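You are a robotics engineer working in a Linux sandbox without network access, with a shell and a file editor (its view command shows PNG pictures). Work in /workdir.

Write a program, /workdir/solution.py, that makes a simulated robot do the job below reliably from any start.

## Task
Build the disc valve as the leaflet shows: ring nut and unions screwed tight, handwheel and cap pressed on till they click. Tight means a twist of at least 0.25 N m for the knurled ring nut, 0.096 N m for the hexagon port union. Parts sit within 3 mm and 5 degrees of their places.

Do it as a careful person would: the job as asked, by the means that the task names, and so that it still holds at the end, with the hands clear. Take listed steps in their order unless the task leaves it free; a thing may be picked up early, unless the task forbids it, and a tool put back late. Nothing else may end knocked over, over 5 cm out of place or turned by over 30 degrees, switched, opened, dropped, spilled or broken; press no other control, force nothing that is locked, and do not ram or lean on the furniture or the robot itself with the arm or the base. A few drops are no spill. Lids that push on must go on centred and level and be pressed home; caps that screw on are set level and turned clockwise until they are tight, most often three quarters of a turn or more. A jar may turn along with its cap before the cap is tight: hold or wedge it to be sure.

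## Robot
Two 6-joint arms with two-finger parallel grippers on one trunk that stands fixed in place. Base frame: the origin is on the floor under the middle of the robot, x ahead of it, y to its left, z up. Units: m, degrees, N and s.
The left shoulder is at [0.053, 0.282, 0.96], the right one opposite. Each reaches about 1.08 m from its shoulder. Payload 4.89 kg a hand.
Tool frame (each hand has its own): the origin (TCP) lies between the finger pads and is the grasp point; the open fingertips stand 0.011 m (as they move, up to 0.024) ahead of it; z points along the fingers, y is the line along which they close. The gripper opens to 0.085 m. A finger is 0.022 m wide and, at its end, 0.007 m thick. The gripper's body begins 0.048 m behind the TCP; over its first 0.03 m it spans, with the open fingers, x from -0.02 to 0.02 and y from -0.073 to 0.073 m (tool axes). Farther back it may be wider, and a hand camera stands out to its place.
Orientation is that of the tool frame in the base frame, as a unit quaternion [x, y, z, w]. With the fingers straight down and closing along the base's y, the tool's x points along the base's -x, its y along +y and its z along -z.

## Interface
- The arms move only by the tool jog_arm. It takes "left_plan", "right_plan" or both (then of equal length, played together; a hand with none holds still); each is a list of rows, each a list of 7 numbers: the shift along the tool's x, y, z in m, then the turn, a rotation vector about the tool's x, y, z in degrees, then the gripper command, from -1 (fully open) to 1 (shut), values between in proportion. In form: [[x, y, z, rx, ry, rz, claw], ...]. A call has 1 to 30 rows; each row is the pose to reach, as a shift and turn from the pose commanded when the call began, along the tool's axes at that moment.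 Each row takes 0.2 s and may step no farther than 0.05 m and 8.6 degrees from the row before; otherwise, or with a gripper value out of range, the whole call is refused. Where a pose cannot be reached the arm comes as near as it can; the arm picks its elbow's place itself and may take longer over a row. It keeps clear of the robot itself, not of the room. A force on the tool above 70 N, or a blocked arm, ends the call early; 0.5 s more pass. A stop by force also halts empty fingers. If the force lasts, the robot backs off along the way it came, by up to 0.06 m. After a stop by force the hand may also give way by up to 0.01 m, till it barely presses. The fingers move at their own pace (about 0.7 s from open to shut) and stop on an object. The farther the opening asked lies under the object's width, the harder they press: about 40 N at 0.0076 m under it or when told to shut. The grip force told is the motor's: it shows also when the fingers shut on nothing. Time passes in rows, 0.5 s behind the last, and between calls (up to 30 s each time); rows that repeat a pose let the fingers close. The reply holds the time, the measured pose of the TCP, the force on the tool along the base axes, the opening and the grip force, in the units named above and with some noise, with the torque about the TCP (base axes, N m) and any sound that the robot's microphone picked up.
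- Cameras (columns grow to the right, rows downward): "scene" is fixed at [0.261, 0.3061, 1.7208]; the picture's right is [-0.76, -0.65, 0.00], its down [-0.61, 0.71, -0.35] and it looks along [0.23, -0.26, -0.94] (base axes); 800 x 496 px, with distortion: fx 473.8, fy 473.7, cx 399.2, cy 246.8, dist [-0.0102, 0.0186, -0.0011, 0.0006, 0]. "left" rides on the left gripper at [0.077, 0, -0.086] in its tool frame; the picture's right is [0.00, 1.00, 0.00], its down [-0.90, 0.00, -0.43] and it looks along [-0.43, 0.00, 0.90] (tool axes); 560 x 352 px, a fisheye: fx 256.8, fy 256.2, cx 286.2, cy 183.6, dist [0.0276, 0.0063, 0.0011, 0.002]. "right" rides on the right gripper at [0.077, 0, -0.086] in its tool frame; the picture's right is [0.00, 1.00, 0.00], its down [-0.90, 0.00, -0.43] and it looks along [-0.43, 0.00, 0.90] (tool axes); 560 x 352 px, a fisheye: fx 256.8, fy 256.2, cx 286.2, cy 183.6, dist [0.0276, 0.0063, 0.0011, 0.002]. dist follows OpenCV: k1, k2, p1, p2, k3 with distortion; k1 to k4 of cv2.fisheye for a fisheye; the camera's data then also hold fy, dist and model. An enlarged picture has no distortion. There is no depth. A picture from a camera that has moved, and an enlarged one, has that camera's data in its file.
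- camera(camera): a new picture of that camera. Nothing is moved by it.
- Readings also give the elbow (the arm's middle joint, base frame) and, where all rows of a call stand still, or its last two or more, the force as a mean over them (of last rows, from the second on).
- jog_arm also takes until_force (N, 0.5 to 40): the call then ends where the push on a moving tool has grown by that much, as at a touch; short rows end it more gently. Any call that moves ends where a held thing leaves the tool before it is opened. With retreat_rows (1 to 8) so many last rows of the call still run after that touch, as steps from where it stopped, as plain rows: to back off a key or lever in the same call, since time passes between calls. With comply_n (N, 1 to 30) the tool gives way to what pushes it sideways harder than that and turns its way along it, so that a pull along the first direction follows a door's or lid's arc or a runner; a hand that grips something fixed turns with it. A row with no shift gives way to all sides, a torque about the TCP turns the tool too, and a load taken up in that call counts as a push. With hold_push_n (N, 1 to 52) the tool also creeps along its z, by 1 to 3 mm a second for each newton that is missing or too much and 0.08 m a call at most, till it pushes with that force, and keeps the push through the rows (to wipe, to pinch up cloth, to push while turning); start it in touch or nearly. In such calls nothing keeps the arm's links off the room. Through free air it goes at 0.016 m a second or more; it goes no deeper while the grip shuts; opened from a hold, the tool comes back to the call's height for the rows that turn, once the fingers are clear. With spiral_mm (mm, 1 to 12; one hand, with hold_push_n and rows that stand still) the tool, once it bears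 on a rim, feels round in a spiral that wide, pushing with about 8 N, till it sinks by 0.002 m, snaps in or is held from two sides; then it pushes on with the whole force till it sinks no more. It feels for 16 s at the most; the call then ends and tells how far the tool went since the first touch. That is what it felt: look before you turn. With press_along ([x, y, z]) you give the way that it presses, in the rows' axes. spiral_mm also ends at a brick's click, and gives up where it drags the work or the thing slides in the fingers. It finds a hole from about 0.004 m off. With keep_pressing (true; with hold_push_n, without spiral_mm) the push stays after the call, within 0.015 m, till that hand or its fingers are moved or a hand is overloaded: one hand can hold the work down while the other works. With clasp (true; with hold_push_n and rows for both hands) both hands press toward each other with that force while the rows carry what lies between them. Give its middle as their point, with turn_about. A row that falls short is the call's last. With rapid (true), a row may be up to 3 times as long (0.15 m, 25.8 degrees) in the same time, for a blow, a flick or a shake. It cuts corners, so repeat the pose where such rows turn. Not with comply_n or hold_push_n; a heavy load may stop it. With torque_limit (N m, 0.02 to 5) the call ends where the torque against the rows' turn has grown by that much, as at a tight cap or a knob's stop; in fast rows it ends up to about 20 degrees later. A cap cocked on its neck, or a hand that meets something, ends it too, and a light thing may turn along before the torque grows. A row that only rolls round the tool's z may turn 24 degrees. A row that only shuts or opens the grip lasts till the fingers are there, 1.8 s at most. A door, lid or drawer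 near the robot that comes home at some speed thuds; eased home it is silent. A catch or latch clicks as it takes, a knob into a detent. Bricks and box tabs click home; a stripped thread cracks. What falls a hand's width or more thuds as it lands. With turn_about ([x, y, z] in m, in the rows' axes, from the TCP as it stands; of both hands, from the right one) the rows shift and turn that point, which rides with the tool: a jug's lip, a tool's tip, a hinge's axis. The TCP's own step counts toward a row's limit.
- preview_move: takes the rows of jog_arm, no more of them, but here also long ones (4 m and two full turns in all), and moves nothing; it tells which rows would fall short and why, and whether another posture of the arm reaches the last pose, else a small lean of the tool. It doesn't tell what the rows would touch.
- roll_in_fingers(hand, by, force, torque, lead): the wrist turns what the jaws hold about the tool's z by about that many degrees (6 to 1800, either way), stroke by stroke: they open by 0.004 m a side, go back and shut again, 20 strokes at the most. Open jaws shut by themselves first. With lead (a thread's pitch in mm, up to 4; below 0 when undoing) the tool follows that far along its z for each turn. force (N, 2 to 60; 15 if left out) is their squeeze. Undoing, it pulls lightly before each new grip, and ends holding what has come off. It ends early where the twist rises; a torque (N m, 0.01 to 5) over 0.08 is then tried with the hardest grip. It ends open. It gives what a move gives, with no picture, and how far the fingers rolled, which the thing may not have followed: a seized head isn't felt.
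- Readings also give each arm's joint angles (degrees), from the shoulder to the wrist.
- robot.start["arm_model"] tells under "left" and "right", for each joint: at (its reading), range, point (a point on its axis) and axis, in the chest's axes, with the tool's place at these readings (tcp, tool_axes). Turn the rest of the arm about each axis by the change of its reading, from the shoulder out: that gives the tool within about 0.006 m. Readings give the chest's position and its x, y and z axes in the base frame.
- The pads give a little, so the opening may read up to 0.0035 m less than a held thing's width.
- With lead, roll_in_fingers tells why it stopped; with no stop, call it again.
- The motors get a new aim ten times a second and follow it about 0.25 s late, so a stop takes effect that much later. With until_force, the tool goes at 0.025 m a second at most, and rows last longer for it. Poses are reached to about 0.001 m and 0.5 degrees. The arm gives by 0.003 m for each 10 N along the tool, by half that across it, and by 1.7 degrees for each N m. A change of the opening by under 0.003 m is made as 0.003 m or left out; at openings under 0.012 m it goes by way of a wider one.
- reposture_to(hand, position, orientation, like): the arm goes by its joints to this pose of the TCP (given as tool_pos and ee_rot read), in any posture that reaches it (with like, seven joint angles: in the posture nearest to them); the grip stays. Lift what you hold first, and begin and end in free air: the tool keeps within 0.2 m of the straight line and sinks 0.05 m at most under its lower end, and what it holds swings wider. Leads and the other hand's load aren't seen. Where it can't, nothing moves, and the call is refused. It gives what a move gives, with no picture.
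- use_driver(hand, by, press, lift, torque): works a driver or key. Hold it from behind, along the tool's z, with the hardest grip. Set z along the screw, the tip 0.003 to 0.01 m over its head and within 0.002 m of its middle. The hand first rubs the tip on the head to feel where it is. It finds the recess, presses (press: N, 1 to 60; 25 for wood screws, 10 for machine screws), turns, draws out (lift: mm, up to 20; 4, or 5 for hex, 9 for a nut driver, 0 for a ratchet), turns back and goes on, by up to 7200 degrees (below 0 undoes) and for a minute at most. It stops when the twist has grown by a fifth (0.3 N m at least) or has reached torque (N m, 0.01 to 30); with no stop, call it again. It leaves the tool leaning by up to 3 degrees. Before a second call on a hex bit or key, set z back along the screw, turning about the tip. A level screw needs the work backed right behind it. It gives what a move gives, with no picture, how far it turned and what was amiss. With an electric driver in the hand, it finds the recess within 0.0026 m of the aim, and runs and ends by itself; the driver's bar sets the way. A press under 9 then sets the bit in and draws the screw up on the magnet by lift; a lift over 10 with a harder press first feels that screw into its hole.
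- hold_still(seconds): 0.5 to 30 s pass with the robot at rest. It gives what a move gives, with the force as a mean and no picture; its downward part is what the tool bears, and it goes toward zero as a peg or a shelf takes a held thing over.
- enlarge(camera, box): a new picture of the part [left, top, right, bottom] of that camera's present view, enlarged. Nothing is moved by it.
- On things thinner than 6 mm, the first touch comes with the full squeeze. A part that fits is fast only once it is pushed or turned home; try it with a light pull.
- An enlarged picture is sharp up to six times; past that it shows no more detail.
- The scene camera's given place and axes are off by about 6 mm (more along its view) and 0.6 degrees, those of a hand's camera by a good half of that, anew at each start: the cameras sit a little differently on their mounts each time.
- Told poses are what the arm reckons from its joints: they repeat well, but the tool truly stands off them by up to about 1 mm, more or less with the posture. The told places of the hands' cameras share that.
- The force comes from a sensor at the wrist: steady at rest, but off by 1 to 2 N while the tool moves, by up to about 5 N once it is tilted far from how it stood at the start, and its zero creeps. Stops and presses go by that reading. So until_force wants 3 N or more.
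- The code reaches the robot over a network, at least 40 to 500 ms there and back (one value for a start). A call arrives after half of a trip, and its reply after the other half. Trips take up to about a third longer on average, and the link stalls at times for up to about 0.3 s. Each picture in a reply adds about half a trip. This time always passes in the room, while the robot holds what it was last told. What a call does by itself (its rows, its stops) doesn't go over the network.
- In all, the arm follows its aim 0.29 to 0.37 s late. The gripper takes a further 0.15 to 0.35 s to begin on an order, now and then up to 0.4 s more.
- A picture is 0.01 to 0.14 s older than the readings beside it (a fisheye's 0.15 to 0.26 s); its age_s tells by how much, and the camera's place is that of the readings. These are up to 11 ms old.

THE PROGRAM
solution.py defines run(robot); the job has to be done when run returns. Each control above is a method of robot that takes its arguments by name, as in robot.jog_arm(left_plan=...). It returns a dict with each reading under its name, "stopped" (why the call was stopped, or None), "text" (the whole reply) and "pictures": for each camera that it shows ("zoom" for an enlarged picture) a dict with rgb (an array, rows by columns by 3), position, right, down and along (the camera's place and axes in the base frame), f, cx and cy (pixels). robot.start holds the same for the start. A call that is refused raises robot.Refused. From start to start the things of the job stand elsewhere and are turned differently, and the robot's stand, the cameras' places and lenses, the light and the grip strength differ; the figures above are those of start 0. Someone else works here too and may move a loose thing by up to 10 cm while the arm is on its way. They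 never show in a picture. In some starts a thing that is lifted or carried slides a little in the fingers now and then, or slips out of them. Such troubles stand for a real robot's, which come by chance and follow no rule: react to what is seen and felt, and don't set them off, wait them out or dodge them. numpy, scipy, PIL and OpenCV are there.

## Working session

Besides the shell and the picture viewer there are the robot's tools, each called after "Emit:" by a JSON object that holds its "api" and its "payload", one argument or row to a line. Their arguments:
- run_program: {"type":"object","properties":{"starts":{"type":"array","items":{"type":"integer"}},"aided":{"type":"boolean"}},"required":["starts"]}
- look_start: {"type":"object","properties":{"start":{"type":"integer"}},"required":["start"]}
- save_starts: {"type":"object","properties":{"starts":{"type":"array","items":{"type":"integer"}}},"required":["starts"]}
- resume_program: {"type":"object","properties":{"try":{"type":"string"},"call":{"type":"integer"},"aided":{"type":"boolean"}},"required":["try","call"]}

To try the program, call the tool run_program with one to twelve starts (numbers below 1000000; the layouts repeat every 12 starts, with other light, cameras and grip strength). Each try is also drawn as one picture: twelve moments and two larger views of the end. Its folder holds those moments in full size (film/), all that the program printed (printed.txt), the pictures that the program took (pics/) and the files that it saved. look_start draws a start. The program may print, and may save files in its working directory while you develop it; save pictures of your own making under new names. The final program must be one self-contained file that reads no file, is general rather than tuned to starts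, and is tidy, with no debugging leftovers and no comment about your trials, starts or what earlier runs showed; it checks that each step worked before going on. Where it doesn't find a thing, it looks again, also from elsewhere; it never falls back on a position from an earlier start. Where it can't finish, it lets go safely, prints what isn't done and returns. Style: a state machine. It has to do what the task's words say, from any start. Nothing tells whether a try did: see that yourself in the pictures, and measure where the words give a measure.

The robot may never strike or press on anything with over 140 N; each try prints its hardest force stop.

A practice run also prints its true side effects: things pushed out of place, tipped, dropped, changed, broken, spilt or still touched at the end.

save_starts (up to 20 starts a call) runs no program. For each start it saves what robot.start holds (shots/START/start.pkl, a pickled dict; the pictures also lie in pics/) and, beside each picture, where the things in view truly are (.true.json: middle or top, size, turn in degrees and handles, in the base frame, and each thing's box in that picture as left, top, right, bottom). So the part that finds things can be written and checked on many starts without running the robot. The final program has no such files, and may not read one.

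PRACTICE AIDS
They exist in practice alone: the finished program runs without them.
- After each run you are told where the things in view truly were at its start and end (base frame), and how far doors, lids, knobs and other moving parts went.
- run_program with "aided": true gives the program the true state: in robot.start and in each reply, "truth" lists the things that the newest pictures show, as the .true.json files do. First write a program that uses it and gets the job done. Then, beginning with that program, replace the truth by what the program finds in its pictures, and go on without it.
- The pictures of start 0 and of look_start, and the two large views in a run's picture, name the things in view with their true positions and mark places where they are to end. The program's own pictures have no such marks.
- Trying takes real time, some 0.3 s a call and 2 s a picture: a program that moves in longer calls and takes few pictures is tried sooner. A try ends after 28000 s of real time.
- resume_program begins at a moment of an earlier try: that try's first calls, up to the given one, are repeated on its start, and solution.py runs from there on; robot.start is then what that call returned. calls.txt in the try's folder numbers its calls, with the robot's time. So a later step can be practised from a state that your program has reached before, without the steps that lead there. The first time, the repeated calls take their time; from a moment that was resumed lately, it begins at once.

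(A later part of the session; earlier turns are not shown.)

```bash
cd /workdir; cat src/a_base.py src/b_kin.py src/c_shapes.py
```

```text
"""Builds the disc valve of the leaflet with one hand and its camera."""
import dataclasses
import functools
import itertools
import math

import cv2
import numpy as np
from scipy import ndimage, optimize
from scipy.spatial.transform import Rotation

MM = 0.001
UP = np.array([0.0, 0.0, 1.0])


class Trouble(Exception):
    """A step did not go as planned; the state machine decides what follows."""


# ---------------------------------------------------------------- geometry

def unit(v):
    v = np.asarray(v, float)
    return v / np.maximum(np.linalg.norm(v, axis=-1, keepdims=True), 1e-12)


def norm(v):
    return float(np.linalg.norm(v))


def angle(a, b):
    """Degrees between two directions."""
    return math.degrees(math.acos(np.clip(unit(a) @ unit(b), -1, 1)))


def heading(v):
    return math.degrees(math.atan2(v[1], v[0]))


def level(degrees):
    """The horizontal unit vector with this heading."""
    return np.array([math.cos(math.radians(degrees)), math.sin(math.radians(degrees)), 0.0])


def wrap(degrees, period=360.0):
    return (degrees + period / 2) % period - period / 2


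def turn(axis, degrees):
    return Rotation.from_rotvec(unit(axis) * degrees, degrees=True).as_matrix()


def turn_onto(a, b):
    """The shortest rotation that takes direction a to direction b."""
    axis = np.cross(a, b)
    if norm(axis) < 1e-9:
        axis = np.cross(a, [1.0, 0.3, 0.1])
    return turn(axis, angle(a, b))


def tool_axes(yaw, lean=0.0):
    """Fingers down and camera facing the heading yaw; a positive lean raises the fingers that way."""
    return turn(UP, yaw) @ turn([0, 1, 0], -lean) @ np.diag([-1.0, 1.0, -1.0])


class Pose:
    """A rigid frame: axes R (columns) and origin p."""

    def __init__(self, R=None, p=None):
        self.R = np.eye(3) if R is None else np.array(R, float)
        self.p = np.zeros(3) if p is None else np.array(p, float)

    def __matmul__(self, other):
        if isinstance(other, Pose):
            return Pose(self.R @ other.R, self.R @ other.p + self.p)
        return np.asarray(other, float) @ self.R.T + self.p

    @property
    def inv(self):
        return Pose(self.R.T, -self.R.T @ self.p)

    @property
    def z(self):
        return self.R[:, 2]

    def shifted(self, by):
        return Pose(self.R, self.p + by)

    def turned(self, R, about):
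        return Pose(R @ self.R, about + R @ (self.p - about))

    def nudged(self, step):
        """Shifted by step[:3] and turned about its origin by the rotation vector step[3:] (radians)."""
        return Pose(Rotation.from_rotvec(step[3:]).as_matrix() @ self.R, self.p + step[:3])

    def gap(self, other):
        """Distance and angle (degrees) to another pose."""
        return norm(other.p - self.p), math.degrees(Rotation.from_matrix(self.R.T @ other.R).magnitude())

    def line_to(self, other, step, step_degrees, laps=0):
        """Poses on the straight way to another pose, that one included, with extra laps about z."""
        local = self.R.T @ other.R
        swing = turn_onto(UP, local[:, 2])
        roll = heading((swing.T @ local)[:, 0]) + 360 * laps
        swing = Rotation.from_matrix(swing).as_rotvec(degrees=True)
        count = max(1, math.ceil(norm(other.p - self.p) / step),
                    math.ceil(math.hypot(norm(swing), roll) / step_degrees))
        shares = np.arange(1, count + 1) / count
        turns = (Rotation.from_rotvec(np.outer(shares, swing), degrees=True)
                 * Rotation.from_rotvec(np.outer(shares, UP * roll), degrees=True)).as_matrix()
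        return [Pose(self.R @ R, self.p + s * (other.p - self.p)) for s, R in zip(shares, turns)]


# ---------------------------------------------------------------- the robot's shape

def signed_angle(a, b, axis):
    """Degrees from a to b about the axis; a and b are square to it."""
    return np.degrees(np.arctan2(np.sum(np.cross(a, b) * axis, -1), np.sum(a * b, -1)))


class Linkage:
    """Closed-form inverse kinematics of one arm, in the posture that it has at the start."""

    def __init__(self, start, side):
        model = start["arm_model"][side]
        used = [k for k, axis in enumerate(model["axis"]) if norm(axis) > 0.5]
        chest = Pose(np.array(start["chest axes"]).T, start["chest position"])
        self.used = used
        self.home = np.array(model["at"])[used]
        self.limits = np.array(model["range"])[used]
        self.axes = unit(np.array(model["axis"])[used] @ chest.R.T)
        self.points = chest @ np.array(model["point"])[used]
        tool = chest @ Pose(np.array(model["tool_axes"]).T, model["tcp"])
        a, p = self.axes, self.points
        wrist = p[5] + a[5] * ((p[4] - p[5]) @ a[5])
        self.tool_length = (tool.p - wrist) @ tool.z
        self.roll_sign = np.sign(a[5] @ tool.z)
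        self.roll_home = signed_angle(a[4], tool.R[:, 0], a[5])
        self.wrist_link = (wrist - p[4]) @ a[4]
        self.wrist_sign = np.sign(a[4] @ np.cross(a[1], tool.z))
        self.bend_home = signed_angle(a[1], tool.z, a[4])
        self.offsets = (p[[1, 2, 4]] - p[0]) @ a[1]
        flat = lambda v: v - a[1] * (v @ a[1])
        self.upper, self.fore = flat(p[2] - p[1]), flat(p[3] - p[2])

    def solve(self, poses):
        """Joint angles, margin to the limits (degrees; below 0: out of reach) and link spheres."""
        a, base = self.axes, self.points[0]
        tcp, R = np.array([q.p for q in poses]), np.array([q.R for q in poses])
        z = R[:, :, 2]
        wrist = tcp - self.tool_length * z
        radial = np.hypot(*(wrist - base)[:, :2].T)
        bearing = (np.arctan2(*(wrist - base)[:, 1::-1].T)
                   - np.arcsin(np.clip(self.offsets[2] / radial, -1, 1)))
        ahead = np.stack([np.cos(bearing), np.sin(bearing), 0 * bearing], 1)
        side = np.cross(UP, ahead)
        fifth = self.wrist_sign * unit(np.cross(side, z))
        knuckle = wrist - self.wrist_link * fifth
        x, height = np.sum((knuckle - base) * ahead, 1), (knuckle - base)[:, 2]
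        span, l1, l2 = np.hypot(x, height), norm(self.upper), norm(self.fore)
        spread = np.arccos(np.clip((span ** 2 + l1 ** 2 - l2 ** 2) / (2 * span * l1), -1, 1))
        fold = np.arccos(np.clip((span ** 2 - l1 ** 2 - l2 ** 2) / (2 * l1 * l2), -1, 1))
        pitch = np.arctan2(x, height) - spread
        along = lambda t: np.sin(t)[:, None] * ahead + np.cos(t)[:, None] * UP
        upper, fore = l1 * along(pitch), l2 * along(pitch + fold)
        flip = np.sign(a[3] @ a[1])
        change = np.stack([
            signed_angle(a[1], side, a[0]),
            signed_angle(UP, upper, side) - signed_angle(UP, self.upper, a[1]),
            np.degrees(fold) - signed_angle(self.upper, self.fore, a[1]),
            flip * (signed_angle(fore, fifth, side) - signed_angle(self.fore, a[4], a[1])),
            signed_angle(side, z, fifth) - self.bend_home,
            signed_angle(fifth, R[:, :, 0], self.roll_sign * z) - self.roll_home], 1)
        middle = self.limits.mean(1)
        joints = middle + wrap(self.home + change - middle)
        margin = np.minimum(joints - self.limits[:, 0], self.limits[:, 1] - joints).min(1)
        straight = np.degrees(np.arcsin(np.clip(np.linalg.norm(np.cross(side, z), axis=1), 0, 1)))
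        margin = np.minimum.reduce([margin, straight - 12, np.degrees(fold) - 15,
                                    500 * (radial - abs(self.offsets[2]) - 0.05)])
        shoulder = base + self.offsets[0] * side
        elbow = base + self.offsets[1] * side + upper
        outward = -np.sign(self.offsets[2]) * side
        links = [(shoulder, shoulder + upper, 0.062, 8), (shoulder + upper, elbow, 0.068, 3),
                 (elbow, elbow + fore, 0.048, 10), (elbow + fore + 0.02 * outward, knuckle, 0.05, 4),
                 (knuckle - 0.02 * np.sign(self.wrist_link) * fifth, wrist, 0.05, 4),
                 (wrist - 0.02 * z, wrist + 0.07 * z, 0.046, 4)]
        centres = np.stack([p + s * (q - p) for p, q, _, n in links for s in np.linspace(0, 1, n)], 1)
        radii = np.concatenate([[r] * n for _, _, r, n in links])
        return joints, margin, centres, radii


# ---------------------------------------------------------------- shapes
# Every shape has a middle, a size (the radius of a ball round it), a signed distance to its
# surface, and the edges that a camera sees of it. Dimensions are given in mm.

def box_depth(points, half):
    """Signed distance to a box round the origin: below 0 inside."""
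    q = np.abs(points) - half
    return np.linalg.norm(np.maximum(q, 0), axis=-1) + np.minimum(q.max(-1), 0)


def polyline(corners, spacing):
    """Points and tangents spread along a polyline."""
    corners = np.asarray(corners, float)
    legs = np.diff(corners, axis=0)
    ends = np.concatenate([[0], np.cumsum(np.linalg.norm(legs, axis=1))])
    count = max(2, round(ends[-1] / spacing))
    at = (np.arange(count) + 0.5) * ends[-1] / count
    leg = np.searchsorted(ends, at) - 1
    tangents = unit(legs[leg])
    return corners[leg] + tangents * (at - ends[leg])[:, None], tangents


def circle(radius, z, spacing, x=0.0):
    t = np.linspace(0, 2 * np.pi, max(12, round(2 * np.pi * radius / spacing)), endpoint=False)
    return (np.stack([x + radius * np.cos(t), radius * np.sin(t), z + 0 * t], 1),
            np.stack([-np.sin(t), np.cos(t), 0 * t], 1))


def rectangle(x, y, z, spacing, rounded=0.0):
    """The straight sides of a level rectangle with these half sizes."""
    sides = [([rounded - x, s * y, z], [x - rounded, s * y, z]) for s in (-1, 1)]
    sides += [([s * x, rounded - y, z], [s * x, y - rounded, z]) for s in (-1, 1)]
    return join(polyline(side, spacing) for side in sides)


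def join(curves):
    return tuple(np.concatenate(column) for column in zip(*curves))


class Turned:
    """A solid of revolution about z, from the (radius, height) corners of its section."""

    CELL, MARGIN = 0.2 * MM, 40 * MM
    period = 0.0

    def __init__(self, section, spacing=1.6, smooth=()):
        self.section = np.array(section, float) * MM
        self.spacing = spacing * MM
        self.radius, self.height = self.section.max(0)
        self.middle = np.array([0, 0, self.height / 2])
        self.size = math.hypot(self.radius, self.height / 2)
        rims = [circle(r, z, self.spacing) for r, z in self.section if r > 0]
        self.creases = join(circle(r, z, self.spacing) for k, (r, z) in enumerate(self.section)
                            if r > 0 and k not in smooth)
        pairs = list(zip(self.section, np.roll(self.section, -1, 0)))
        self.walls = [(a[0], polyline([a[1] * UP, b[1] * UP], self.spacing)[0])
                      for a, b in pairs if a[0] == b[0] > 0 and b[1] - a[1] > 3 * MM]
        self.skin = join(rims)[0][::3]
        mask = np.zeros(self.cells(self.section.max(0) + self.MARGIN).astype(int)[::-1], np.uint8)
        cv2.fillPoly(mask, [np.round(self.cells(self.section) * 16).astype(np.int32)], 1, shift=4)
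        self.field = (ndimage.distance_transform_edt(1 - mask) - ndimage.distance_transform_edt(mask)
                      + 0.5 + 0.5 * mask) * self.CELL

    def cells(self, radius_height):
        return (radius_height + [0, self.MARGIN]) / self.CELL

    def distance(self, points, inset=0.0):
        """Signed distance of points in the shape's frame; far away it is a lower bound."""
        column = (np.hypot(points[..., 0], points[..., 1]) + inset) / self.CELL + 0.5
        row = (points[..., 2] + self.MARGIN) / self.CELL + 0.5
        return self.field[np.clip(row, 0, self.field.shape[0] - 1).astype(int),
                          np.minimum(column, self.field.shape[1] - 1).astype(int)]

    def edges(self, eye):
        """Points and tangents of the creases, and of the walls' outlines as seen from the eye."""
        curves = [self.creases]
        for radius, spine in self.walls:
            if radius < math.hypot(eye[0], eye[1]):
                spread = math.degrees(math.acos(radius / math.hypot(eye[0], eye[1])))
                for sign in (-1, 1):
                    foot = radius * level(heading(eye) + sign * spread)
                    curves.append((foot + spine, np.tile(UP, (len(spine), 1))))
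        return join(curves)


class Union(Turned):
    """The port union: short thread below the hexagon, long thread above it, corners on x."""

    period, yaw_step = 60.0, 30.0
    FLAT, CORNER = 8.5 * MM, 9.8 * MM

    def __init__(self):
        super().__init__([(4, 0), (5.7, 0), (6.3, 0.6), (6.3, 5.3), (5.6, 5.8), (5.6, 7), (8.5, 7),
                          (9.8, 7.7), (9.8, 16.3), (8.5, 17), (6.3, 17), (6.3, 26.5), (5.7, 27),
                          (4, 27), (3.5, 26.5), (3.5, 0.5)], 1.0, smooth=(2, 3, 4, 6, 7, 8, 9, 10))
        self.walls = [wall for wall in self.walls if wall[0] < self.FLAT]
        curves = [self.creases]
        across = np.linspace(-1, 1, 7)[:, None]
        for k in range(6):
            corner, out = self.CORNER * level(60 * k), level(60 * k + 30)
            curves.append(polyline([corner + 7.7 * MM * UP, corner + 16.3 * MM * UP], self.spacing))
            side = self.FLAT * out + across * np.cross(UP, out) * self.CORNER / 2
            curves += [polyline(side + (z + sag * across ** 2) * MM * UP, self.spacing)
                       for z, sag in ((7, 0.7), (17, -0.7))]
        self.creases = join(curves)
        self.skin = self.skin[self.distance(self.skin) < 0.5 * MM]

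    def distance(self, points):
        flats = np.abs(points @ np.array([level(30), level(90), level(150)]).T).max(-1)
        return np.maximum(super().distance(points), flats - self.FLAT)


class Handwheel(Turned):
    """A drum with twelve lobes, a recess on top and a hole through it."""

    period, yaw_step = 30.0, 10.0

    def __init__(self):
        super().__init__([(5.6, 0), (21.4, 0), (22, 0.7), (22, 18.3), (21.4, 19), (10.95, 19),
                          (10.15, 18.2), (10.15, 13), (4.6, 13), (4.6, 1)], smooth=(1, 2, 3, 4))
        t = np.linspace(0, 2 * np.pi, 289)
        rim = (self.radius - self.dent(t))[:, None] * np.stack([np.cos(t), np.sin(t), 0 * t], 1)
        self.creases = join([self.creases] + [polyline(rim + z * MM * UP, self.spacing) for z in (0.7, 18.3)])
        self.walls = []

    @staticmethod
    def dent(t):
        return 1.27 * MM * (1 - np.cos(12 * t))

    def distance(self, points):
        outer = np.hypot(points[..., 0], points[..., 1]) > 15 * MM
        return super().distance(points, outer * self.dent(np.arctan2(points[..., 1], points[..., 0])))


class Slab:
    """A box that stands on the plane z = 0."""

    period, yaw_step = 180.0, 3.0

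    def __init__(self, length, width, height, spacing=5.0, rounded=0.0):
        self.half = np.array([length, width, height]) * MM / 2
        self.height, self.size = height * MM, norm(self.half)
        self.middle = self.half * UP
        self.creases = join(rectangle(*self.half[:2], z, spacing * MM, rounded * MM) for z in (0, self.height))
        self.skin = self.creases[0]

    def distance(self, points):
        return box_depth(points - self.middle, self.half)

    def edges(self, eye):
        return self.creases


class Body(Slab):
    """The valve body: a block with a threaded collar round its bore and a port at each end."""

    PORT = 54 * MM

    def __init__(self):
        super().__init__(132, 50, 24, spacing=2.5, rounded=5)
        self.collar = Turned([(0, 0), (22.9, 0), (22.9, 24), (22.9, 37.3), (22.1, 38), (19.45, 38),
                              (18.25, 36.8), (18.25, 23.4), (18.25, 16), (0, 16)], 2.0, smooth=(1, 2))
        self.collar.walls = self.collar.walls[1:]
        sides = [(65.4, 24.4, 24), (66, 25, 23.4), (66, 25, 0.6)]
        curves = [rectangle(*np.array(side) * MM, 2.5 * MM, 5 * MM) for side in sides]
        curves += [circle(r * MM, z * MM, 1.6 * MM, x) for r, z in ((7.4, 24), (6.63, 23.2))
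                   for x in (-self.PORT, self.PORT)]
        self.creases = join(curves)

    def distance(self, points):
        x, y, z = np.moveaxis(points, -1, 0)
        holes = np.minimum(np.hypot(x, y) - 20 * MM,
                           np.maximum(np.hypot(np.abs(x) - self.PORT, y) - 6.63 * MM, 14 * MM - z))
        block = np.maximum(super().distance(points) + 0.3 * MM, -holes)
        return np.minimum(block, self.collar.distance(points))

    def edges(self, eye):
        return join([self.creases, self.collar.edges(eye)])


class Leaflet:
    """The card that leans back from its foot on the x axis, and the room behind it."""

    period, yaw_step, middle, size = 360.0, 2.0, np.array([0.1, 0.0, 0.0]), 0.5
    CARD = Pose(turn([1, 0, 0], 60))

    def __init__(self):
        spacing = 8 * MM
        outline = polyline(np.array([[-210, 90, 0], [-210, 0, 0], [210, 0, 0], [210, 90, 0]]) * MM, 2 * spacing)
        panels = [polyline(np.array(line) * MM, 2 * spacing)
                  for line in ([[-200, 94.5, 0], [200, 94.5, 0]], [[51, 7, 0], [51, 94, 0]])]
        plan, tangents = join([rectangle(68.7 * MM, 25.8 * MM, 0, spacing), circle(27.5 * MM, 0, spacing),
                               circle(12.2 * MM, 0, spacing)])
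        points, tangents = join([outline, *panels, (plan + [126.7 * MM, 45.3 * MM, 0], tangents)])
        self.creases = self.CARD @ points, self.CARD @ tangents
        self.skin = self.CARD @ (np.array([[x, y, 0] for x in (-210, 210) for y in (0, 306)]) * MM)

    def distance(self, points):
        x, y, z = np.moveaxis(points, -1, 0)
        return np.maximum.reduce([points @ self.CARD.z, np.abs(x) - 0.21, z - 0.265, y - 0.2])

    def edges(self, eye):
        return self.creases


def tip_reach(opening):
    """How far the fingertips stand ahead of the TCP at this opening."""
    return math.sqrt(0.0575 ** 2 - (opening / 2 - 0.0055) ** 2) - 0.033


class Gripper:
    """The hand at one opening, as boxes in the tool frame; skin holds points on their faces."""

    middle, size = np.array([0.02, 0, -0.07]), 0.12

    def __init__(self, opening):
        g, t = opening / 2 / MM, tip_reach(opening) / MM
        swing = math.atan2(t + 33, g - 5.5) - math.atan2(44, 37) - 0.13
        crank = (30.6 + 32 * math.cos(swing), -83.5 + 32 * math.sin(swing))
        finger = [((g + 3.75, t), (g + 3.75, t - 40), 22, 7.5, 4),
                  ((g + 11, t - 6.5), (g + 11, t - 45), 22, 7, 6),
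                  ((g + 1, t - 47), (g + 32, t - 51), 30, 14, 8),
                  ((g + 7.5, t - 44.5), (13, -82), 40, 14, 10),
                  ((g + 25.5, t - 47), (crank[0] + 2, crank[1] - 7), 27, 15, 9),
                  ((30.6, -83.5), crank, 27, 18, 12)]
        self.boxes, skin = [], []
        for start, end, width, thickness, spacing in finger:
            for mirror in (-1, 1):
                a, b = (np.array([0, mirror * y, z]) for y, z in (start, end))
                skin.append(self.add(turn_onto(UP, a - b), (a + b) / 2, [width, thickness, norm(a - b)], spacing))
        for centre, sizes, tilt in (((0, 0, -70), (34, 50, 44), 0), ((0, 0, -128), (76, 80, 80), 0),
                                    ((-45, 0, -102), (22, 34, 46), 0), ((81, 0, -99), (26, 30, 30), -25.5),
                                    ((54, 0, -114), (40, 20, 10), -25.5)):
            skin.append(self.add(turn([0, 1, 0], tilt), np.array(centre), sizes, 12))
        self.skin = np.concatenate(skin)

    def add(self, R, centre, sizes, spacing):
        frame, half = Pose(R, centre * MM), np.array(sizes) * MM / 2
        self.boxes.append((frame.inv, half))
        lines = [np.linspace(-1, 1, math.ceil(size / spacing) + 1) for size in sizes]
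        grid = np.stack(np.meshgrid(*lines), -1).reshape(-1, 3)
        return frame @ (grid[np.abs(grid).max(1) == 1] * half)

    def distance(self, points):
        return np.min([box_depth(inverse @ points, half) for inverse, half in self.boxes], axis=0)


@functools.lru_cache(maxsize=None)
def gripper_of(half_millimetres):
    return Gripper(half_millimetres * MM / 2)


def gripper(opening):
    return gripper_of(round(2 * opening / MM))
```

```bash
cd /workdir; cat src/d_vision.py src/e_parts.py
```

```text
# ---------------------------------------------------------------- pictures and edge fitting

class View:
    """An undistorted picture with its camera's pose, and the things known to stand in it."""

    DIRECTIONS = 12

    def __init__(self, rgb, f, centre, camera, blockers=()):
        self.rgb = np.asarray(rgb, np.float32)
        self.f, self.centre = f, np.asarray(centre, float)
        self.camera, self.blockers = camera, list(blockers)
        tone, light = cv2.GaussianBlur(self.rgb, (0, 0), 0.9), cv2.GaussianBlur(self.rgb, (0, 0), 6) + 24
        self.slopes = [cv2.Sobel(tone, cv2.CV_32F, *d, ksize=3, scale=1 / 8) / light for d in ((1, 0), (0, 1))]
        self.grain = float(np.median(np.linalg.norm(self.slopes[0][::3, ::3], axis=2)))
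        self.shown = cv2.erode(np.uint8(self.rgb.max(2) > 0), np.ones((5, 5)), borderValue=0) > 0
        self.smaller = None

    def coarse(self, point, pixel_size):
        """This view, halved as often as keeps its pixels at that point under the given size."""
        if 2 * self.pixel_size(point) > pixel_size or min(self.rgb.shape[:2]) < 60:
            return self
        if self.smaller is None:
            rows, columns = (n // 2 for n in self.rgb.shape[:2])
            rgb = self.rgb[:2 * rows, :2 * columns].reshape(rows, 2, columns, 2, 3).mean((1, 3))
            self.smaller = View(rgb, self.f / 2, (self.centre - 0.5) / 2, self.camera)
        self.smaller.camera, self.smaller.blockers = self.camera, self.blockers
        return self.smaller.coarse(point, pixel_size)

    def project(self, points):
        local = self.camera.inv @ points
        return self.f * local[..., :2] / np.maximum(local[..., 2:], 1e-3) + self.centre

    def cells(self, pixels):
        """The rows and columns of these pixels, kept within the picture."""
        return tuple(np.clip(np.round(pixels[..., 1 - k]), 0, self.shown.shape[k] - 1).astype(np.int32)
                     for k in (0, 1))

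    def pixel_size(self, point):
        return max((self.camera.inv @ point)[2], 0.03) / self.f

    def unblocked(self, points, others):
        """Which points have neither the hand nor one of the others between them and the camera."""
        free = np.ones(len(points), bool)
        if not len(points):
            return free
        middle, eye = points.mean(0), self.camera.p
        spread = np.linalg.norm(points - middle, axis=1).max()
        steps = np.geomspace(1.5 * MM, max(norm(eye - middle) - 0.04, 0.02), 28)
        sight = points[:, None] + unit(eye - points)[:, None] * steps[:, None]
        for other, place in [*self.blockers, *others]:
            near = np.linalg.norm(sight.mean(0) - place @ other.middle, axis=1) < other.size + spread
            if near.any():
                free[free] = other.distance(place.inv @ sight[free][:, near]).min(1) > -0.3 * MM
        return free

    def visible_edges(self, shape, pose, others, most=400):
        """The shape's edge points that this view shows, and their normals in the picture."""
        eye = pose.inv @ self.camera.p
        points, tangents = shape.edges(eye)
        chosen = np.linspace(0, len(points) - 1, min(most, len(points))).astype(int)
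        points, tangents = points[chosen], tangents[chosen]
        steps = np.geomspace(0.5 * MM, 2 * shape.size, 26)
        seen = shape.distance(points[:, None] + unit(eye - points)[:, None] * steps[:, None]).min(1) > -0.1 * MM
        points, tangents = pose @ points[seen], tangents[seen] @ pose.R.T
        along = self.project(points + 1e-4 * tangents) - self.project(points)
        seen = np.linalg.norm(along, axis=1) > 0.3e-4 / self.pixel_size(pose.p)
        if others is not None:
            seen &= self.shown[self.cells(self.project(points))]
            seen[seen] = self.unblocked(points[seen], others)
        return points[seen], unit(along[seen, ::-1] * [1, -1])

    def strength(self, slope):
        return slope ** 2 / (slope ** 2 + (5 * self.grain + 0.006) ** 2)

    def edge_maps(self):
        """For each direction of the normal, how much more an edge shows than round about."""
        gx, gy = self.slopes
        xx, xy, yy = (gx * gx).sum(2), (gx * gy).sum(2), (gy * gy).sum(2)
        maps = []
        for k in range(self.DIRECTIONS):
            nx, ny, _ = level(180 * k / self.DIRECTIONS).tolist()
            across = np.maximum(xx * nx * nx + 2 * xy * nx * ny + yy * ny * ny, 0)
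            aside, across = xx + yy - across, np.sqrt(across)
            weight = self.strength(across) * np.exp(-aside / (0.35 * across + self.grain) ** 2)
            maps.append((weight - 0.6 * cv2.GaussianBlur(weight, (0, 0), 4)) * self.shown)
        return np.float32(maps)

    def votes(self, maps, shape, pose, shifts):
        """How well the shape's edges lie on the maps when it is shifted in y (rows) and x (columns).

        The view has to look straight down.
        """
        points, normals = self.visible_edges(shape, pose, None, 140)
        moves = (self.f / (self.camera.p[2] - points[:, 2]))[:, None, None] * shifts[:, None] * [1, -1]
        rows, columns = self.cells(self.project(points)[:, None] + moves)
        layers = np.round(np.arctan2(*normals.T[::-1]) / np.pi * self.DIRECTIONS).astype(np.int32) % self.DIRECTIONS
        rows = (layers[:, None] * maps.shape[1] + rows) * maps.shape[2]
        return maps.take(rows[:, :, None] + columns[:, None, :]).sum(0) / (len(points) + 3)

    def cover(self, shape, pose):
        """The mask of the pixels within the shape's outline."""
        hull = cv2.convexHull(np.round(self.project(pose @ shape.skin)).astype(np.int32))
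        return cv2.fillConvexPoly(np.zeros(self.shown.shape, np.uint8), hull, 1) > 0

    def match(self, points, normals, blur):
        """How far (pixels) each edge point should move along its normal, and how sure that is."""
        reach = math.ceil(2.5 * blur) + 1
        offsets = np.arange(-reach, reach + 1, dtype=np.float32)
        grid = (self.project(points)[:, None] + normals[:, None] * offsets[:, None]).astype(np.float32)
        gx, gy = (cv2.remap(s, grid, None, cv2.INTER_LINEAR) for s in self.slopes)
        nx, ny = normals.T[:, :, None, None]
        across = np.linalg.norm(gx * nx + gy * ny, axis=2)
        aside = np.linalg.norm(gy * nx - gx * ny, axis=2)[:, 1:-1]
        before, here, after = across[:, :-2], across[:, 1:-1], across[:, 2:]
        peak = (here > before) & (here >= after)
        offsets = offsets[1:-1] + peak * 0.5 * (before - after) / np.minimum(before - 2 * here + after, -1e-9)
        weight = peak * self.strength(here) * np.exp(-(aside / (0.35 * here + self.grain)) ** 2
                                                     - 0.5 * (offsets / blur) ** 2)
        return (weight ** 2 * offsets).sum(1) / ((weight ** 2).sum(1) + 1e-12), weight.max(1)


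def to_pixels(picture, rays):
    """Where a picture shows these directions of its camera's frame."""
    if picture.get("model") == "fisheye":
        off = np.arctan2(np.hypot(rays[..., 0], rays[..., 1]), rays[..., 2])
        bent = off * (1 + sum(k * off ** (2 * n + 2) for n, k in enumerate(picture["dist"])))
        flat = bent[..., None] * unit(rays[..., :2])
    else:
        flat = rays[..., :2] / np.maximum(rays[..., 2:], 1e-3)
    return flat * [picture["f"], picture.get("fy", picture["f"])] + [picture["cx"], picture["cy"]]


def overhead(pictures, camera, target, reach, pixel_size):
    """Joins pictures from one camera pose into a view straight down on the square round the target."""
    down, count = Pose(np.diag([1.0, -1.0, -1.0]), camera.p), round(2 * reach / pixel_size)
    offset = down.inv @ target
    f, centre = offset[2] / pixel_size, count / 2 - offset[:2] / pixel_size
    grid = np.stack(np.meshgrid(np.arange(count), np.arange(count)), -1) - centre
    rays = np.dstack([grid, np.full((count, count), f)]) @ (down.R.T @ camera.R)
    rgb = np.zeros((count, count, 3), np.float32)
    for picture in pictures:
        pixels = to_pixels(picture, rays).astype(np.float32)
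        tile = cv2.remap(np.float32(picture["rgb"]) + 1, pixels, None, cv2.INTER_LINEAR)
        inset = np.minimum(pixels, np.array(picture["rgb"].shape[1::-1]) - 1 - pixels).min(2)
        both = (inset > 0) & (rgb[..., 1] > 0)
        if both.sum() > 1000:
            tile *= np.median(rgb[both][::7] / tile[both][::7], axis=0)
        share = np.where(both, np.minimum(inset / 25, 1), inset > 0)[..., None]
        rgb += share * (tile - rgb)
    return View(rgb, f, centre, down)


def stances(shape, tilts, heights):
    """Poses of the shape with its middle over the origin and its lowest point at one of the heights."""
    step = min(15.0, math.degrees(5 * MM / shape.size)) if tilts != (0,) or not shape.period else shape.yaw_step
    poses = []
    for tilt in tilts:
        sine = math.sin(math.radians(tilt))
        yaws = np.linspace(0, 360, max(1, math.ceil(360 * sine / step - 0.01)), endpoint=False)
        spins = np.arange(0, shape.period, shape.yaw_step) if shape.period else [0]
        for yaw, spin in itertools.product(yaws, spins):
            R = turn(UP, yaw) @ turn([0, 1, 0], tilt) @ turn(UP, spin)
            x, y, _ = R @ shape.middle
            poses += [Pose(R, [-x, -y, height - (shape.skin @ R[2]).min()]) for height in heights]
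    return poses


def scan(shape, poses, views, gates, centre, reach, step, count):
    """The best few placings of the poses within reach of the centre, by the edges inside the gates."""
    views = [view.coarse(centre, step) for view in views]
    gates = [cv2.resize(np.float32(gate), view.shown.shape[::-1], interpolation=cv2.INTER_AREA)
             for view, gate in zip(views, gates)]
    maps = [view.edge_maps * gate for view, gate in zip(views, gates)]
    across = math.ceil(reach / (40 * step))
    middles = ((np.arange(across) + 0.5) * 2 / across - 1) * reach
    shifts = np.arange(-reach / across, reach / across + step / 2, step)
    patch = np.stack(np.meshgrid(shifts, shifts, [0.015]), -1).reshape(-1, 3)
    found = []
    for x, y in itertools.product(middles, middles):
        here = centre + [x, y, 0]
        if not any(gate[view.cells(view.project(here + patch))].any() for view, gate in zip(views, gates)):
            continue
        for pose in poses:
            votes = sum(view.votes(layers, shape, pose.shifted(here), shifts) for view, layers in zip(views, maps))
            row, column = np.unravel_index(votes.argmax(), votes.shape)
            found.append((votes[row, column], pose.shifted(here + [shifts[column], shifts[row], 0])))
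    best = []
    for _, pose in sorted(found, key=lambda pair: -pair[0])[:400]:
        near = [other for other in best if norm(other @ shape.middle - pose @ shape.middle) < 0.4 * shape.size]
        if len(best) < count and len(near) < count / 2 and all(angle(other.z, pose.z) > 20 for other in near):
            best.append(pose)
    return best


def refine(shape, pose, views, blurs, slack, others=()):
    """Fits the shape's edges to the views, from coarse to fine; gives the pose and a score (0 to 1).

    blurs (mm) tell how far edges are sought in each round. slack holds the spread that is expected
    round the prior pose: in mm along the three axes, then in degrees about them.
    """
    prior = pose
    stiffness = np.diag(1 / (np.array(slack) * ([MM] * 3 + [math.radians(1)] * 3)) ** 2)
    score = 0.0
    for blur in blurs:
        sights = [view.coarse(pose @ shape.middle, blur * MM / 1.2) for view in views]
        sights = [(view, *view.visible_edges(shape, pose, others)) for view in sights]
        sights = [(view, pose.inv @ points, normals) for view, points, normals in sights if len(points) > 10]
        if not sights:
            return pose, 0.0
        for _ in range(3):
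            middle = pose @ shape.middle
            drift = np.concatenate([middle - prior @ shape.middle,
                                    Rotation.from_matrix(pose.R @ prior.R.T).as_rotvec()])
            matrix, vector, weights = stiffness.copy(), -stiffness @ drift, []
            for view, local, normals in sights:
                points, size = pose @ local, view.pixel_size(middle)
                width = max(1.2, blur * MM / size)
                pull, weight = view.match(points, normals, width)
                seen = view.camera.inv @ points
                slope = np.column_stack([normals, -np.sum(normals * seen[:, :2], 1) / seen[:, 2]])
                slope = (view.f * slope / seen[:, 2:]) @ view.camera.R.T
                rows = np.hstack([slope, np.cross(points - middle, slope)])
                trust = weight * 40 / len(points) / max(0.5 * width, 0.1 * MM / size) ** 2
                matrix += rows.T @ (rows * trust[:, None])
                vector += rows.T @ (pull * trust)
                weights.append(weight)
            step = np.linalg.solve(matrix, vector)
            pose = pose.turned(Rotation.from_rotvec(step[3:]).as_matrix(), middle).shifted(step[:3])
            score = float(np.concatenate(weights).mean())
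    return pose, score


def solve_mount(mount, sightings, marks):
    """The camera's pose on the hand, from (tool pose, pose in the camera) pairs of one thing."""
    thing = sightings[0][0] @ mount @ sightings[0][1]

    def misses(x):
        there = thing.nudged(x[6:]) @ marks
        gaps = [((tool @ mount.nudged(x[:6]) @ seen) @ marks - there).ravel() for tool, seen in sightings]
        return np.concatenate(gaps + [0.05 * x[:3], 0.03 * x[3:6]]) / MM

    answer = optimize.least_squares(misses, np.zeros(12), loss="soft_l1", f_scale=0.3, x_scale=MM)
    return mount.nudged(answer.x[:6]), thing.nudged(answer.x[6:]), float(np.sqrt(np.mean(answer.fun ** 2)))


# ---------------------------------------------------------------- the kit

@dataclasses.dataclass(frozen=True, eq=False)
class Kind:
    """A sort of thing on the bench. Lengths are in mm.

    tint tells from a pixel's lightness, warmth and greenness, each compared with the black kit
    boards, whether it may belong to such a thing. sure is the least score that counts as seen.
    """

    name: str
    shape: object
    tint: object = None
    sure: float = 0.4
    lying: float = 90.0  # the tilt at which it lies on its side
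    holds: tuple = ()  # (width, heights for the fingertips above its foot), the best first
    bands: tuple = ()  # (width, height) of the places where it can be pinched from the side
    entry: float = 0.0  # its foot's height above the bench where it meets the valve,
    let_go: float = 0.0  # where the fingers have to leave it,
    home: float = 0.0  # and where it belongs
    pitch: float = 0.0  # of its thread
    press: tuple = ()  # the opening of the fingers that push it home, and their force in N


def white(light, warm, green):
    return (light > 0.5) & (abs(green) < 0.08)


def nickel(light, warm, green):
    return (abs(green) < 0.09) & ((light > 0.65) | (light + 3 * warm > 0.15))


LEAFLET = Kind("leaflet", Leaflet(), sure=0.33)
BODY = Kind("valve body", Body())
CASE = Kind("gauge case", Slab(192, 252, 26), sure=0.5)
LARGE_BOARD = Kind("large board", Slab(200, 138, 16, rounded=6), sure=0.48)
SMALL_BOARD = Kind("small board", Slab(164, 60, 16, rounded=6), sure=0.48)
RING_GAUGE = Kind("ring gauge", Turned([(10, 0), (24, 0), (24, 21), (23, 22), (10.6, 22), (10, 21.4)]), white)
PLUG_GAUGE = Kind("plug gauge", Turned([(0, 0), (10, 0), (10, 23), (8.5, 24), (8.5, 70), (10, 70), (10, 79),
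                                        (9, 80), (0, 80)]), sure=0.33)
SEAT = Kind("seat", Turned([(6, 0), (17, 0), (18, 1), (18, 9), (17, 10), (6, 10), (5.2, 9.2), (5.2, 0.8)]),
            white, holds=((36, 4.5),), bands=((36, 5),), entry=38, let_go=34.3, home=16, press=(0, 8))
SPINDLE = Kind("spindle", Turned([(0, 0), (4, 0), (5, 1), (5, 8), (17.4, 8), (18, 8.6), (18, 11.4), (17.4, 12),
                                  (6, 12), (6, 53.1), (5.1, 54), (4.5, 54), (4.5, 65), (3.5, 66), (0, 66)]),
               lambda light, warm, green: (light > 0.12) & (abs(green) < 0.08), sure=0.38, lying=106,
               holds=((12, 40),), bands=((12, 30), (12, 44)), entry=38, let_go=18, home=18, press=(0, 8))
BEARING = Kind("bearing", Turned([(7.2, 0), (12.6, 0), (13, 0.4), (13, 1.6), (12.6, 2), (8.5, 2), (8.5, 13.2),
                                  (7.7, 14), (6.7, 14), (6.2, 13.5), (6.2, 1)]),
               lambda light, warm, green: (warm > 0.12) & (abs(green) < 0.12), sure=0.35, lying=112,
               holds=((17, 4),), bands=((26, 1), (17, 10)), entry=84, let_go=35, home=30)
BONNET = Kind("bonnet", Turned([(9.7, 0), (17, 0), (18, 1), (18, 5), (20.1, 5), (20.5, 5.4), (20.5, 8.6),
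                                (20.1, 9), (12, 9), (12, 28.2), (11.2, 29), (6.75, 29), (6.25, 28.5), (6.25, 13),
                                (8.7, 13), (8.7, 1)]),
              lambda light, warm, green: (green > 0.07) & (warm > 0.05), lying=114,
              holds=((24, 12),), bands=((24, 22), (41, 7)), entry=84, let_go=33, home=33, press=(15, 10))
NUT = Kind("ring nut", Turned([(23.9, 0), (26.15, 0), (26.8, 0.8), (26.8, 13.4), (26.15, 14.2), (14.15, 14.2),
                               (13.35, 13.4), (13.35, 10), (23.1, 10), (23.1, 0.8)], smooth=(2, 3)),
           nickel, holds=((53.6, 3),), bands=((53.6, 7),), entry=84, let_go=37.5, home=33, pitch=1.5)
UNION = Kind("port union", Union(), nickel, sure=0.27,
             holds=((12.6, 19),), bands=((19.6, 12),), entry=24, let_go=22.4, home=17, pitch=1.337)
HANDWHEEL = Kind("handwheel", Handwheel(), lambda light, warm, green: green < -0.17,
                 holds=((42.5, 6),), bands=((43, 9.5),), entry=84, let_go=73.2, home=72, press=(28, 33))
CAP = Kind("cap", Turned([(0, 0), (9.2, 0), (10, 0.8), (10, 5.8), (12, 5.8), (12, 13.9), (11, 15.1), (0, 15.1)]),
           white, holds=((24, 7),), bands=((24, 10),), entry=91, let_go=86.5, home=85, press=(6, 17))

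FIXTURES = (LEAFLET, BODY, CASE, LARGE_BOARD, SMALL_BOARD)
SMALL_THINGS = (HANDWHEEL, BONNET, RING_GAUGE, NUT, SEAT, SPINDLE, BEARING, PLUG_GAUGE, CAP, UNION, UNION)
STEPS = ((SEAT, 0), (SPINDLE, 0), (BEARING, 0), (BONNET, 0), (NUT, 0),
         (UNION, -Body.PORT), (UNION, Body.PORT), (HANDWHEEL, 0), (CAP, 0))
```

```bash
cd /workdir; cat src/f_hand.py src/g_bench.py; cat dev/lib.py dev/data.py dev/s8.py
```

```text
# ---------------------------------------------------------------- one arm with its gripper and camera

def camera_of(picture):
    axes = np.stack([picture["right"], picture["down"], picture["along"]], 1)
    return Pose(Rotation.from_matrix(axes).as_matrix(), picture["position"])


class Hand:
    """Turns poses into rows for one arm, and keeps its latest readings."""

    WIDEST = 0.085

    def __init__(self, robot, side):
        self.robot, self.side = robot, side
        self.linkage = Linkage(robot.start, side)
        self.note(robot.start)
        self.lens = robot.start["pictures"][side]
        self.told_mount = self.mount = self.pose.inv @ camera_of(self.lens)
        self.claw = -1.0

    def note(self, reply):
        side = self.side
        self.reply = reply
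        self.pose = Pose(Rotation.from_quat(reply[side + "_ee_rot"]).as_matrix(), reply[side + "_tool_pos"])
        self.opening = reply[side + "_opening"]
        self.force = np.array(reply.get(side + "_mean force", reply[side + "_contact_force"]))
        self.torque = np.array(reply[side + "_wrist_torque"])
        self.stopped = reply.get("stopped")

    def play(self, poses, **options):
        """Runs through the poses, a row each; tells whether the arm got to the end unstopped."""
        base = self.pose
        for first in range(0, len(poses), 30):
            steps = [base.inv @ pose for pose in poses[first:first + 30]]
            rows = [[*step.p.tolist(), *Rotation.from_matrix(step.R).as_rotvec(degrees=True).tolist(), self.claw]
                    for step in steps]
            self.note(self.robot.jog_arm(**{self.side + "_plan": rows}, **options))
            base = base @ steps[-1]
            distance, degrees = base.gap(self.pose)
            if self.stopped or ((distance > 6 * MM or degrees > 3) and "hold_push_n" not in options):
                return False
        return True

    def way_to(self, goal, step, start=None):
        """Poses straight to the goal, rolling the way that keeps the wrist within its range."""
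        start = start or self.pose
        for laps in (0, 1, -1):
            poses = start.line_to(goal, step, 8.0, laps)
            if np.abs(np.diff(self.linkage.solve([start] + poses)[0], axis=0)).max() < 45:
                return poses
        return None

    def glide(self, goal, step=0.02, rest=0, **options):
        poses = self.way_to(goal, step)
        return poses is not None and self.play(poses + [goal] * rest, **options)

    def grip(self, opening):
        self.claw = float(np.clip(1 - 2 * opening / self.WIDEST, -1, 1))
        self.play([self.pose])

    def rest(self, seconds=0.5):
        self.note(self.robot.hold_still(seconds=seconds))

    def pixel(self, point):
        """Where the fisheye shows this point."""
        x, y, z = (self.pose @ self.mount).inv @ point
        off = math.atan2(math.hypot(x, y), z)
        bent = off * (1 + sum(k * off ** (2 * n + 2) for n, k in enumerate(self.lens["dist"][:4])))
        return (bent * unit([x, y]) * [self.lens["f"], self.lens.get("fy", self.lens["f"])]
                + [self.lens["cx"], self.lens["cy"]])

    def photo(self, point, radius):
        """An enlarged picture of the ball round the point, and the tool's pose when it was taken."""
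        frame = np.array(self.lens["rgb"].shape[1::-1])
        half = self.lens["f"] * math.atan(radius / norm(point - self.pose @ self.mount.p))
        half = int(np.clip(half, frame[0] / 14, frame[1] / 2))
        middle = np.clip(np.round(self.pixel(point)), half, frame - half).astype(int)
        box = [*(middle - half).tolist(), *(middle + half).tolist()]
        picture = self.robot.enlarge(camera=self.side, box=box)["pictures"]["zoom"]
        tool = Pose(camera_of(picture).R @ self.told_mount.R.T, self.pose.p)
        view = View(picture["rgb"], picture["f"], (picture["cx"], picture["cy"]), tool @ self.mount)
        view.blockers.append((gripper(self.opening), tool))
        return view, tool

    def viewpoint(self, point, yaw, lean, distance, aside=0.0):
        """The tool pose that has the point before the camera, aside degrees off its axis from the fingers."""
        camera = Pose(tool_axes(yaw, lean)) @ self.mount
        sight = camera.R @ turn([1, 0, 0], aside) @ UP
        return Pose(tool_axes(yaw, lean), point - distance * sight - camera.p)


# ---------------------------------------------------------------- what stands on the bench

class Thing:
    """One thing of a kind. Its pose is None while it is lost or held."""

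    def __init__(self, kind):
        self.kind, self.shape = kind, kind.shape
        self.pose, self.score = None, 0.0

    @property
    def middle(self):
        return self.pose @ self.shape.middle


class Bench:
    """The things that the camera has found, and the search for them."""

    def __init__(self, body):
        self.loose = [Thing(kind) for kind in FIXTURES + SMALL_THINGS]
        self.body = self.loose[FIXTURES.index(BODY)]
        self.body.pose = body
        self.top = body.p[2]
        self.fitted = []
        self.decoys = []

    def solids(self, *but):
        """The shape and pose of everything that is known, the parts on the valve included."""
        found = [(t.shape, t.pose) for t in self.loose if t.pose and t not in but]
        if self.body.pose:
            found += [(t.shape, self.body.pose @ t.pose) for t in self.fitted if t not in but]
        return found

    def tints(self, view):
        """Lightness, warmth and greenness of each pixel; None where no board shows to compare with."""
        boards = [view.cover(t.shape, t.pose) for t in self.loose if t.pose and t.kind in (LARGE_BOARD, SMALL_BOARD)]
        black = np.any(boards, axis=0) & view.shown
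        if black.sum() < 3000:
            return None
        tones = np.log(cv2.medianBlur(np.uint8(np.minimum(view.rgb / 2, 255)), 7) + np.float32(2))
        red, green, blue = np.moveaxis(tones, 2, 0)
        tints = [(red + green + blue) / 3, red - blue, green - (red + blue) / 2]
        return [tint - np.median(tint[black]) for tint in tints]

    def take_stock(self, views, centre, reach, wanted=()):
        """Follows the known things in the views and seeks the lost ones, the wanted kinds in any pose."""
        ground = np.array([*centre[:2], self.top])
        for group in (FIXTURES, SMALL_THINGS):
            tints = [self.tints(view) for view in views]
            things = [t for t in self.loose if t.kind in group]
            for thing in things:
                if thing.pose and np.abs(thing.middle - ground)[:2].max() < reach:
                    self.settle_on(thing, [thing.pose], views, tints)
            for thing in things:
                if not thing.pose:
                    self.seek(thing, views, tints, ground, reach, anyhow=False)
        for thing in things:
            if not thing.pose and thing.kind in wanted:
                self.seek(thing, views, tints, ground, reach, anyhow=True)

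    def seek(self, thing, views, tints, ground, reach, anyhow):
        kind = thing.kind
        if kind in FIXTURES:
            poses, step = stances(kind.shape, (0,), [0]), 2.5 * MM
        elif anyhow:
            poses, step = stances(kind.shape, np.linspace(0, 180, 15), [6 * MM, 28 * MM]), 1.5 * MM
        else:
            poses, step = stances(kind.shape, (90,) if kind is UNION else (0,), [2 * MM, 14 * MM]), 1.5 * MM
        under = (CASE, LARGE_BOARD, SMALL_BOARD, BODY) if anyhow else (LARGE_BOARD, SMALL_BOARD)
        known = self.solids(*[t for t in self.loose if t.kind in under and kind not in FIXTURES]) + self.decoys
        gates = []
        for view, tint in zip(views, tints):
            gate = kind.tint(*tint) & view.shown if kind.tint and tint else view.shown
            gate = cv2.dilate(np.uint8(gate), np.ones((11, 11))) > 0
            for shape, pose in known:
                gate &= ~view.cover(shape, pose)
            gates.append(gate)
        self.settle_on(thing, scan(kind.shape, poses, views, gates, ground, reach, step, 8), views, tints)

    def settle_on(self, thing, guesses, views, tints):
        """Gives the thing the guess that fits best once refined, or no pose if none fits."""
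        kind, shape = thing.kind, thing.shape
        slack = [5, 5, 0.5, 0.1, 0.1, 3] if kind in FIXTURES else [3, 3, 8, 10, 10, 10]
        others, thing.pose, thing.score = self.solids(thing), None, 0.0
        fits = []
        for guess in guesses:
            pose, score = refine(shape, guess, views, [2.5, 1.5, 1, 0.6], slack, others)
            shares = [kind.tint(*(t[mask] for t in tint)).mean() for view, tint in zip(views, tints)
                      if kind.tint and tint and (mask := view.cover(shape, pose) & view.shown).any()]
            foot = (pose @ shape.skin)[:, 2].min() - self.top
            if -4 * MM < foot < 90 * MM:
                fits.append((score * min(1, max(shares, default=1) / 0.4), pose))
        self.log = sorted(fits, key=lambda fit: -fit[0])
        score, pose = max(fits, key=lambda fit: fit[0], default=(0, None))
        if score > kind.sure:
            thing.pose, thing.score = pose, score
import glob,pickle,sys,time,json
exec(''.join(open(f).read() for f in sorted(glob.glob('/workdir/src/*.py'))))
sys.path.insert(0,'/workdir/dev'); from mont import mont
np.set_printoptions(precision=4,suppress=True,linewidth=200)
def told(s): return Pose(Rotation.from_matrix(np.stack([s['right'],s['down'],s['along']],1)).as_matrix(),s['position'])
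def mkview(s,cam,bl=()): return View(s['rgb'],s['f'],(s['cx'],s['cy']),cam,bl)
def draw(view,shape,pose,scale=1,im=None,text=None):
    if im is None: im=cv2.resize(np.ascontiguousarray(view.rgb[...,::-1]).astype(np.uint8),None,fx=scale,fy=scale,interpolation=cv2.INTER_CUBIC)
    pts,n=view.visible_edges(shape,pose,())
    if len(pts):
        _,w=view.match(pts,n,1.5); px=view.project(pts)
        for p,k in zip(px,w):
            cv2.circle(im,tuple(np.round(((p+.5)*scale-.5)*16).astype(int)),14,(0,255,0) if k>0.3 else (255,0,255),-1,cv2.LINE_AA,4)
    if text: cv2.putText(im,text,(5,20),0,.6,(0,255,255),2)
    return im
exec(open('/workdir/dev/lib.py').read())
def load(i,run='021'):
    D=pickle.load(open(f'/workdir/runs/{run}_start{i}/data.pkl','rb')); D['M']=Pose(*D['mount']); D['B']=Pose(*D['body']); return D
def mosaic(D,S,target,reach=.3,px=.0006,M=None):
    tool=Pose(*S[0]['tool']); tool=Pose(camera_R(S[0])@D['told'][0].T,tool.p)
    v=overhead(S,tool@(M or D['M']),target,reach,px); v.blockers.append((gripper(S[0]['opening']),tool)); return v
def camera_R(s): return told(s).R
KD=dict(leaflet=LEAFLET,body=BODY,case=CASE,big=LARGE_BOARD,small=SMALL_BOARD,wheel=HANDWHEEL,bonnet=BONNET,ring=RING_GAUGE,nut=NUT,seat=SEAT,spindle=SPINDLE,bearing=BEARING,plug=PLUG_GAUGE,union=UNION,cap=CAP)
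SH={n:k.shape for n,k in KD.items()}; KN={k:n for n,k in KD.items()}
NAME=dict(seat='white valve seat',spindle='slotted valve spindle',bearing='bronze thrust bearing',bonnet='brass valve bonnet',nut='knurled ring nut',wheel='red valve handwheel',cap='white handwheel cap',union='hexagon port union',body='blue valve body',leaflet='disc valve leaflet',case='wooden gauge case',big='black kit board',small='black kit board',ring='steel ring gauge',plug='steel plug gauge')
def truths(D,n):
    T=D['T'][NAME[n]]
    if n in('big','small'): T=[t for t in T if (t['size'][0]>.18)==(n=='big')]
    return T
def miss(D,n,P):
    best=None
    for t in truths(D,n):
        c=np.array(t['centre']); m=P@SH[n].middle
        if n=='leaflet': m=P@[0,.0965,.1325]
        if n=='body': m=P@[0,0,.019]
        e=(norm(m-c)*1000,angle(P.z,UP)-t['tilt'])
        if best is None or e[0]<best[0]: best=e
    return best
exec(open('/workdir/dev/data.py').read())
orig=Bench.settle_on
def spy(self,thing,*a):
    orig(self,thing,*a); n=KN[thing.kind]; L=[(s,miss(D,n,p)) for s,p in self.log]
    tr=[s for s,m in L if m[0]<6]; fa=[s for s,m in L if m[0]>=6]
    ok='ok' if thing.pose and miss(D,n,thing.pose)[0]<4 and min(abs(miss(D,n,thing.pose)[1]),abs(180-abs(miss(D,n,thing.pose)[1])))<6 else ('MISS' if not thing.pose else 'BAD%.0f/%.0f'%miss(D,n,thing.pose))
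    out.append(f'{n[:4]} {max(tr,default=0):.2f}/{max(fa,default=0):.2f}'+('' if ok=='ok' else ' '+ok))
Bench.settle_on=spy
for i in map(int,sys.argv[1].split(',')):
    D=load(i); K=np.array([*D['K'][:2],D['B'].p[2]]); V=[mosaic(D,S[1:],K) for S in D['survey']]; out=[]; t0=time.time()
    b=Bench(D['B']); b.take_stock(V,K,.27,[k for k,_ in STEPS]); print(i,f'{time.time()-t0:.0f}s',', '.join(out),flush=True)
```

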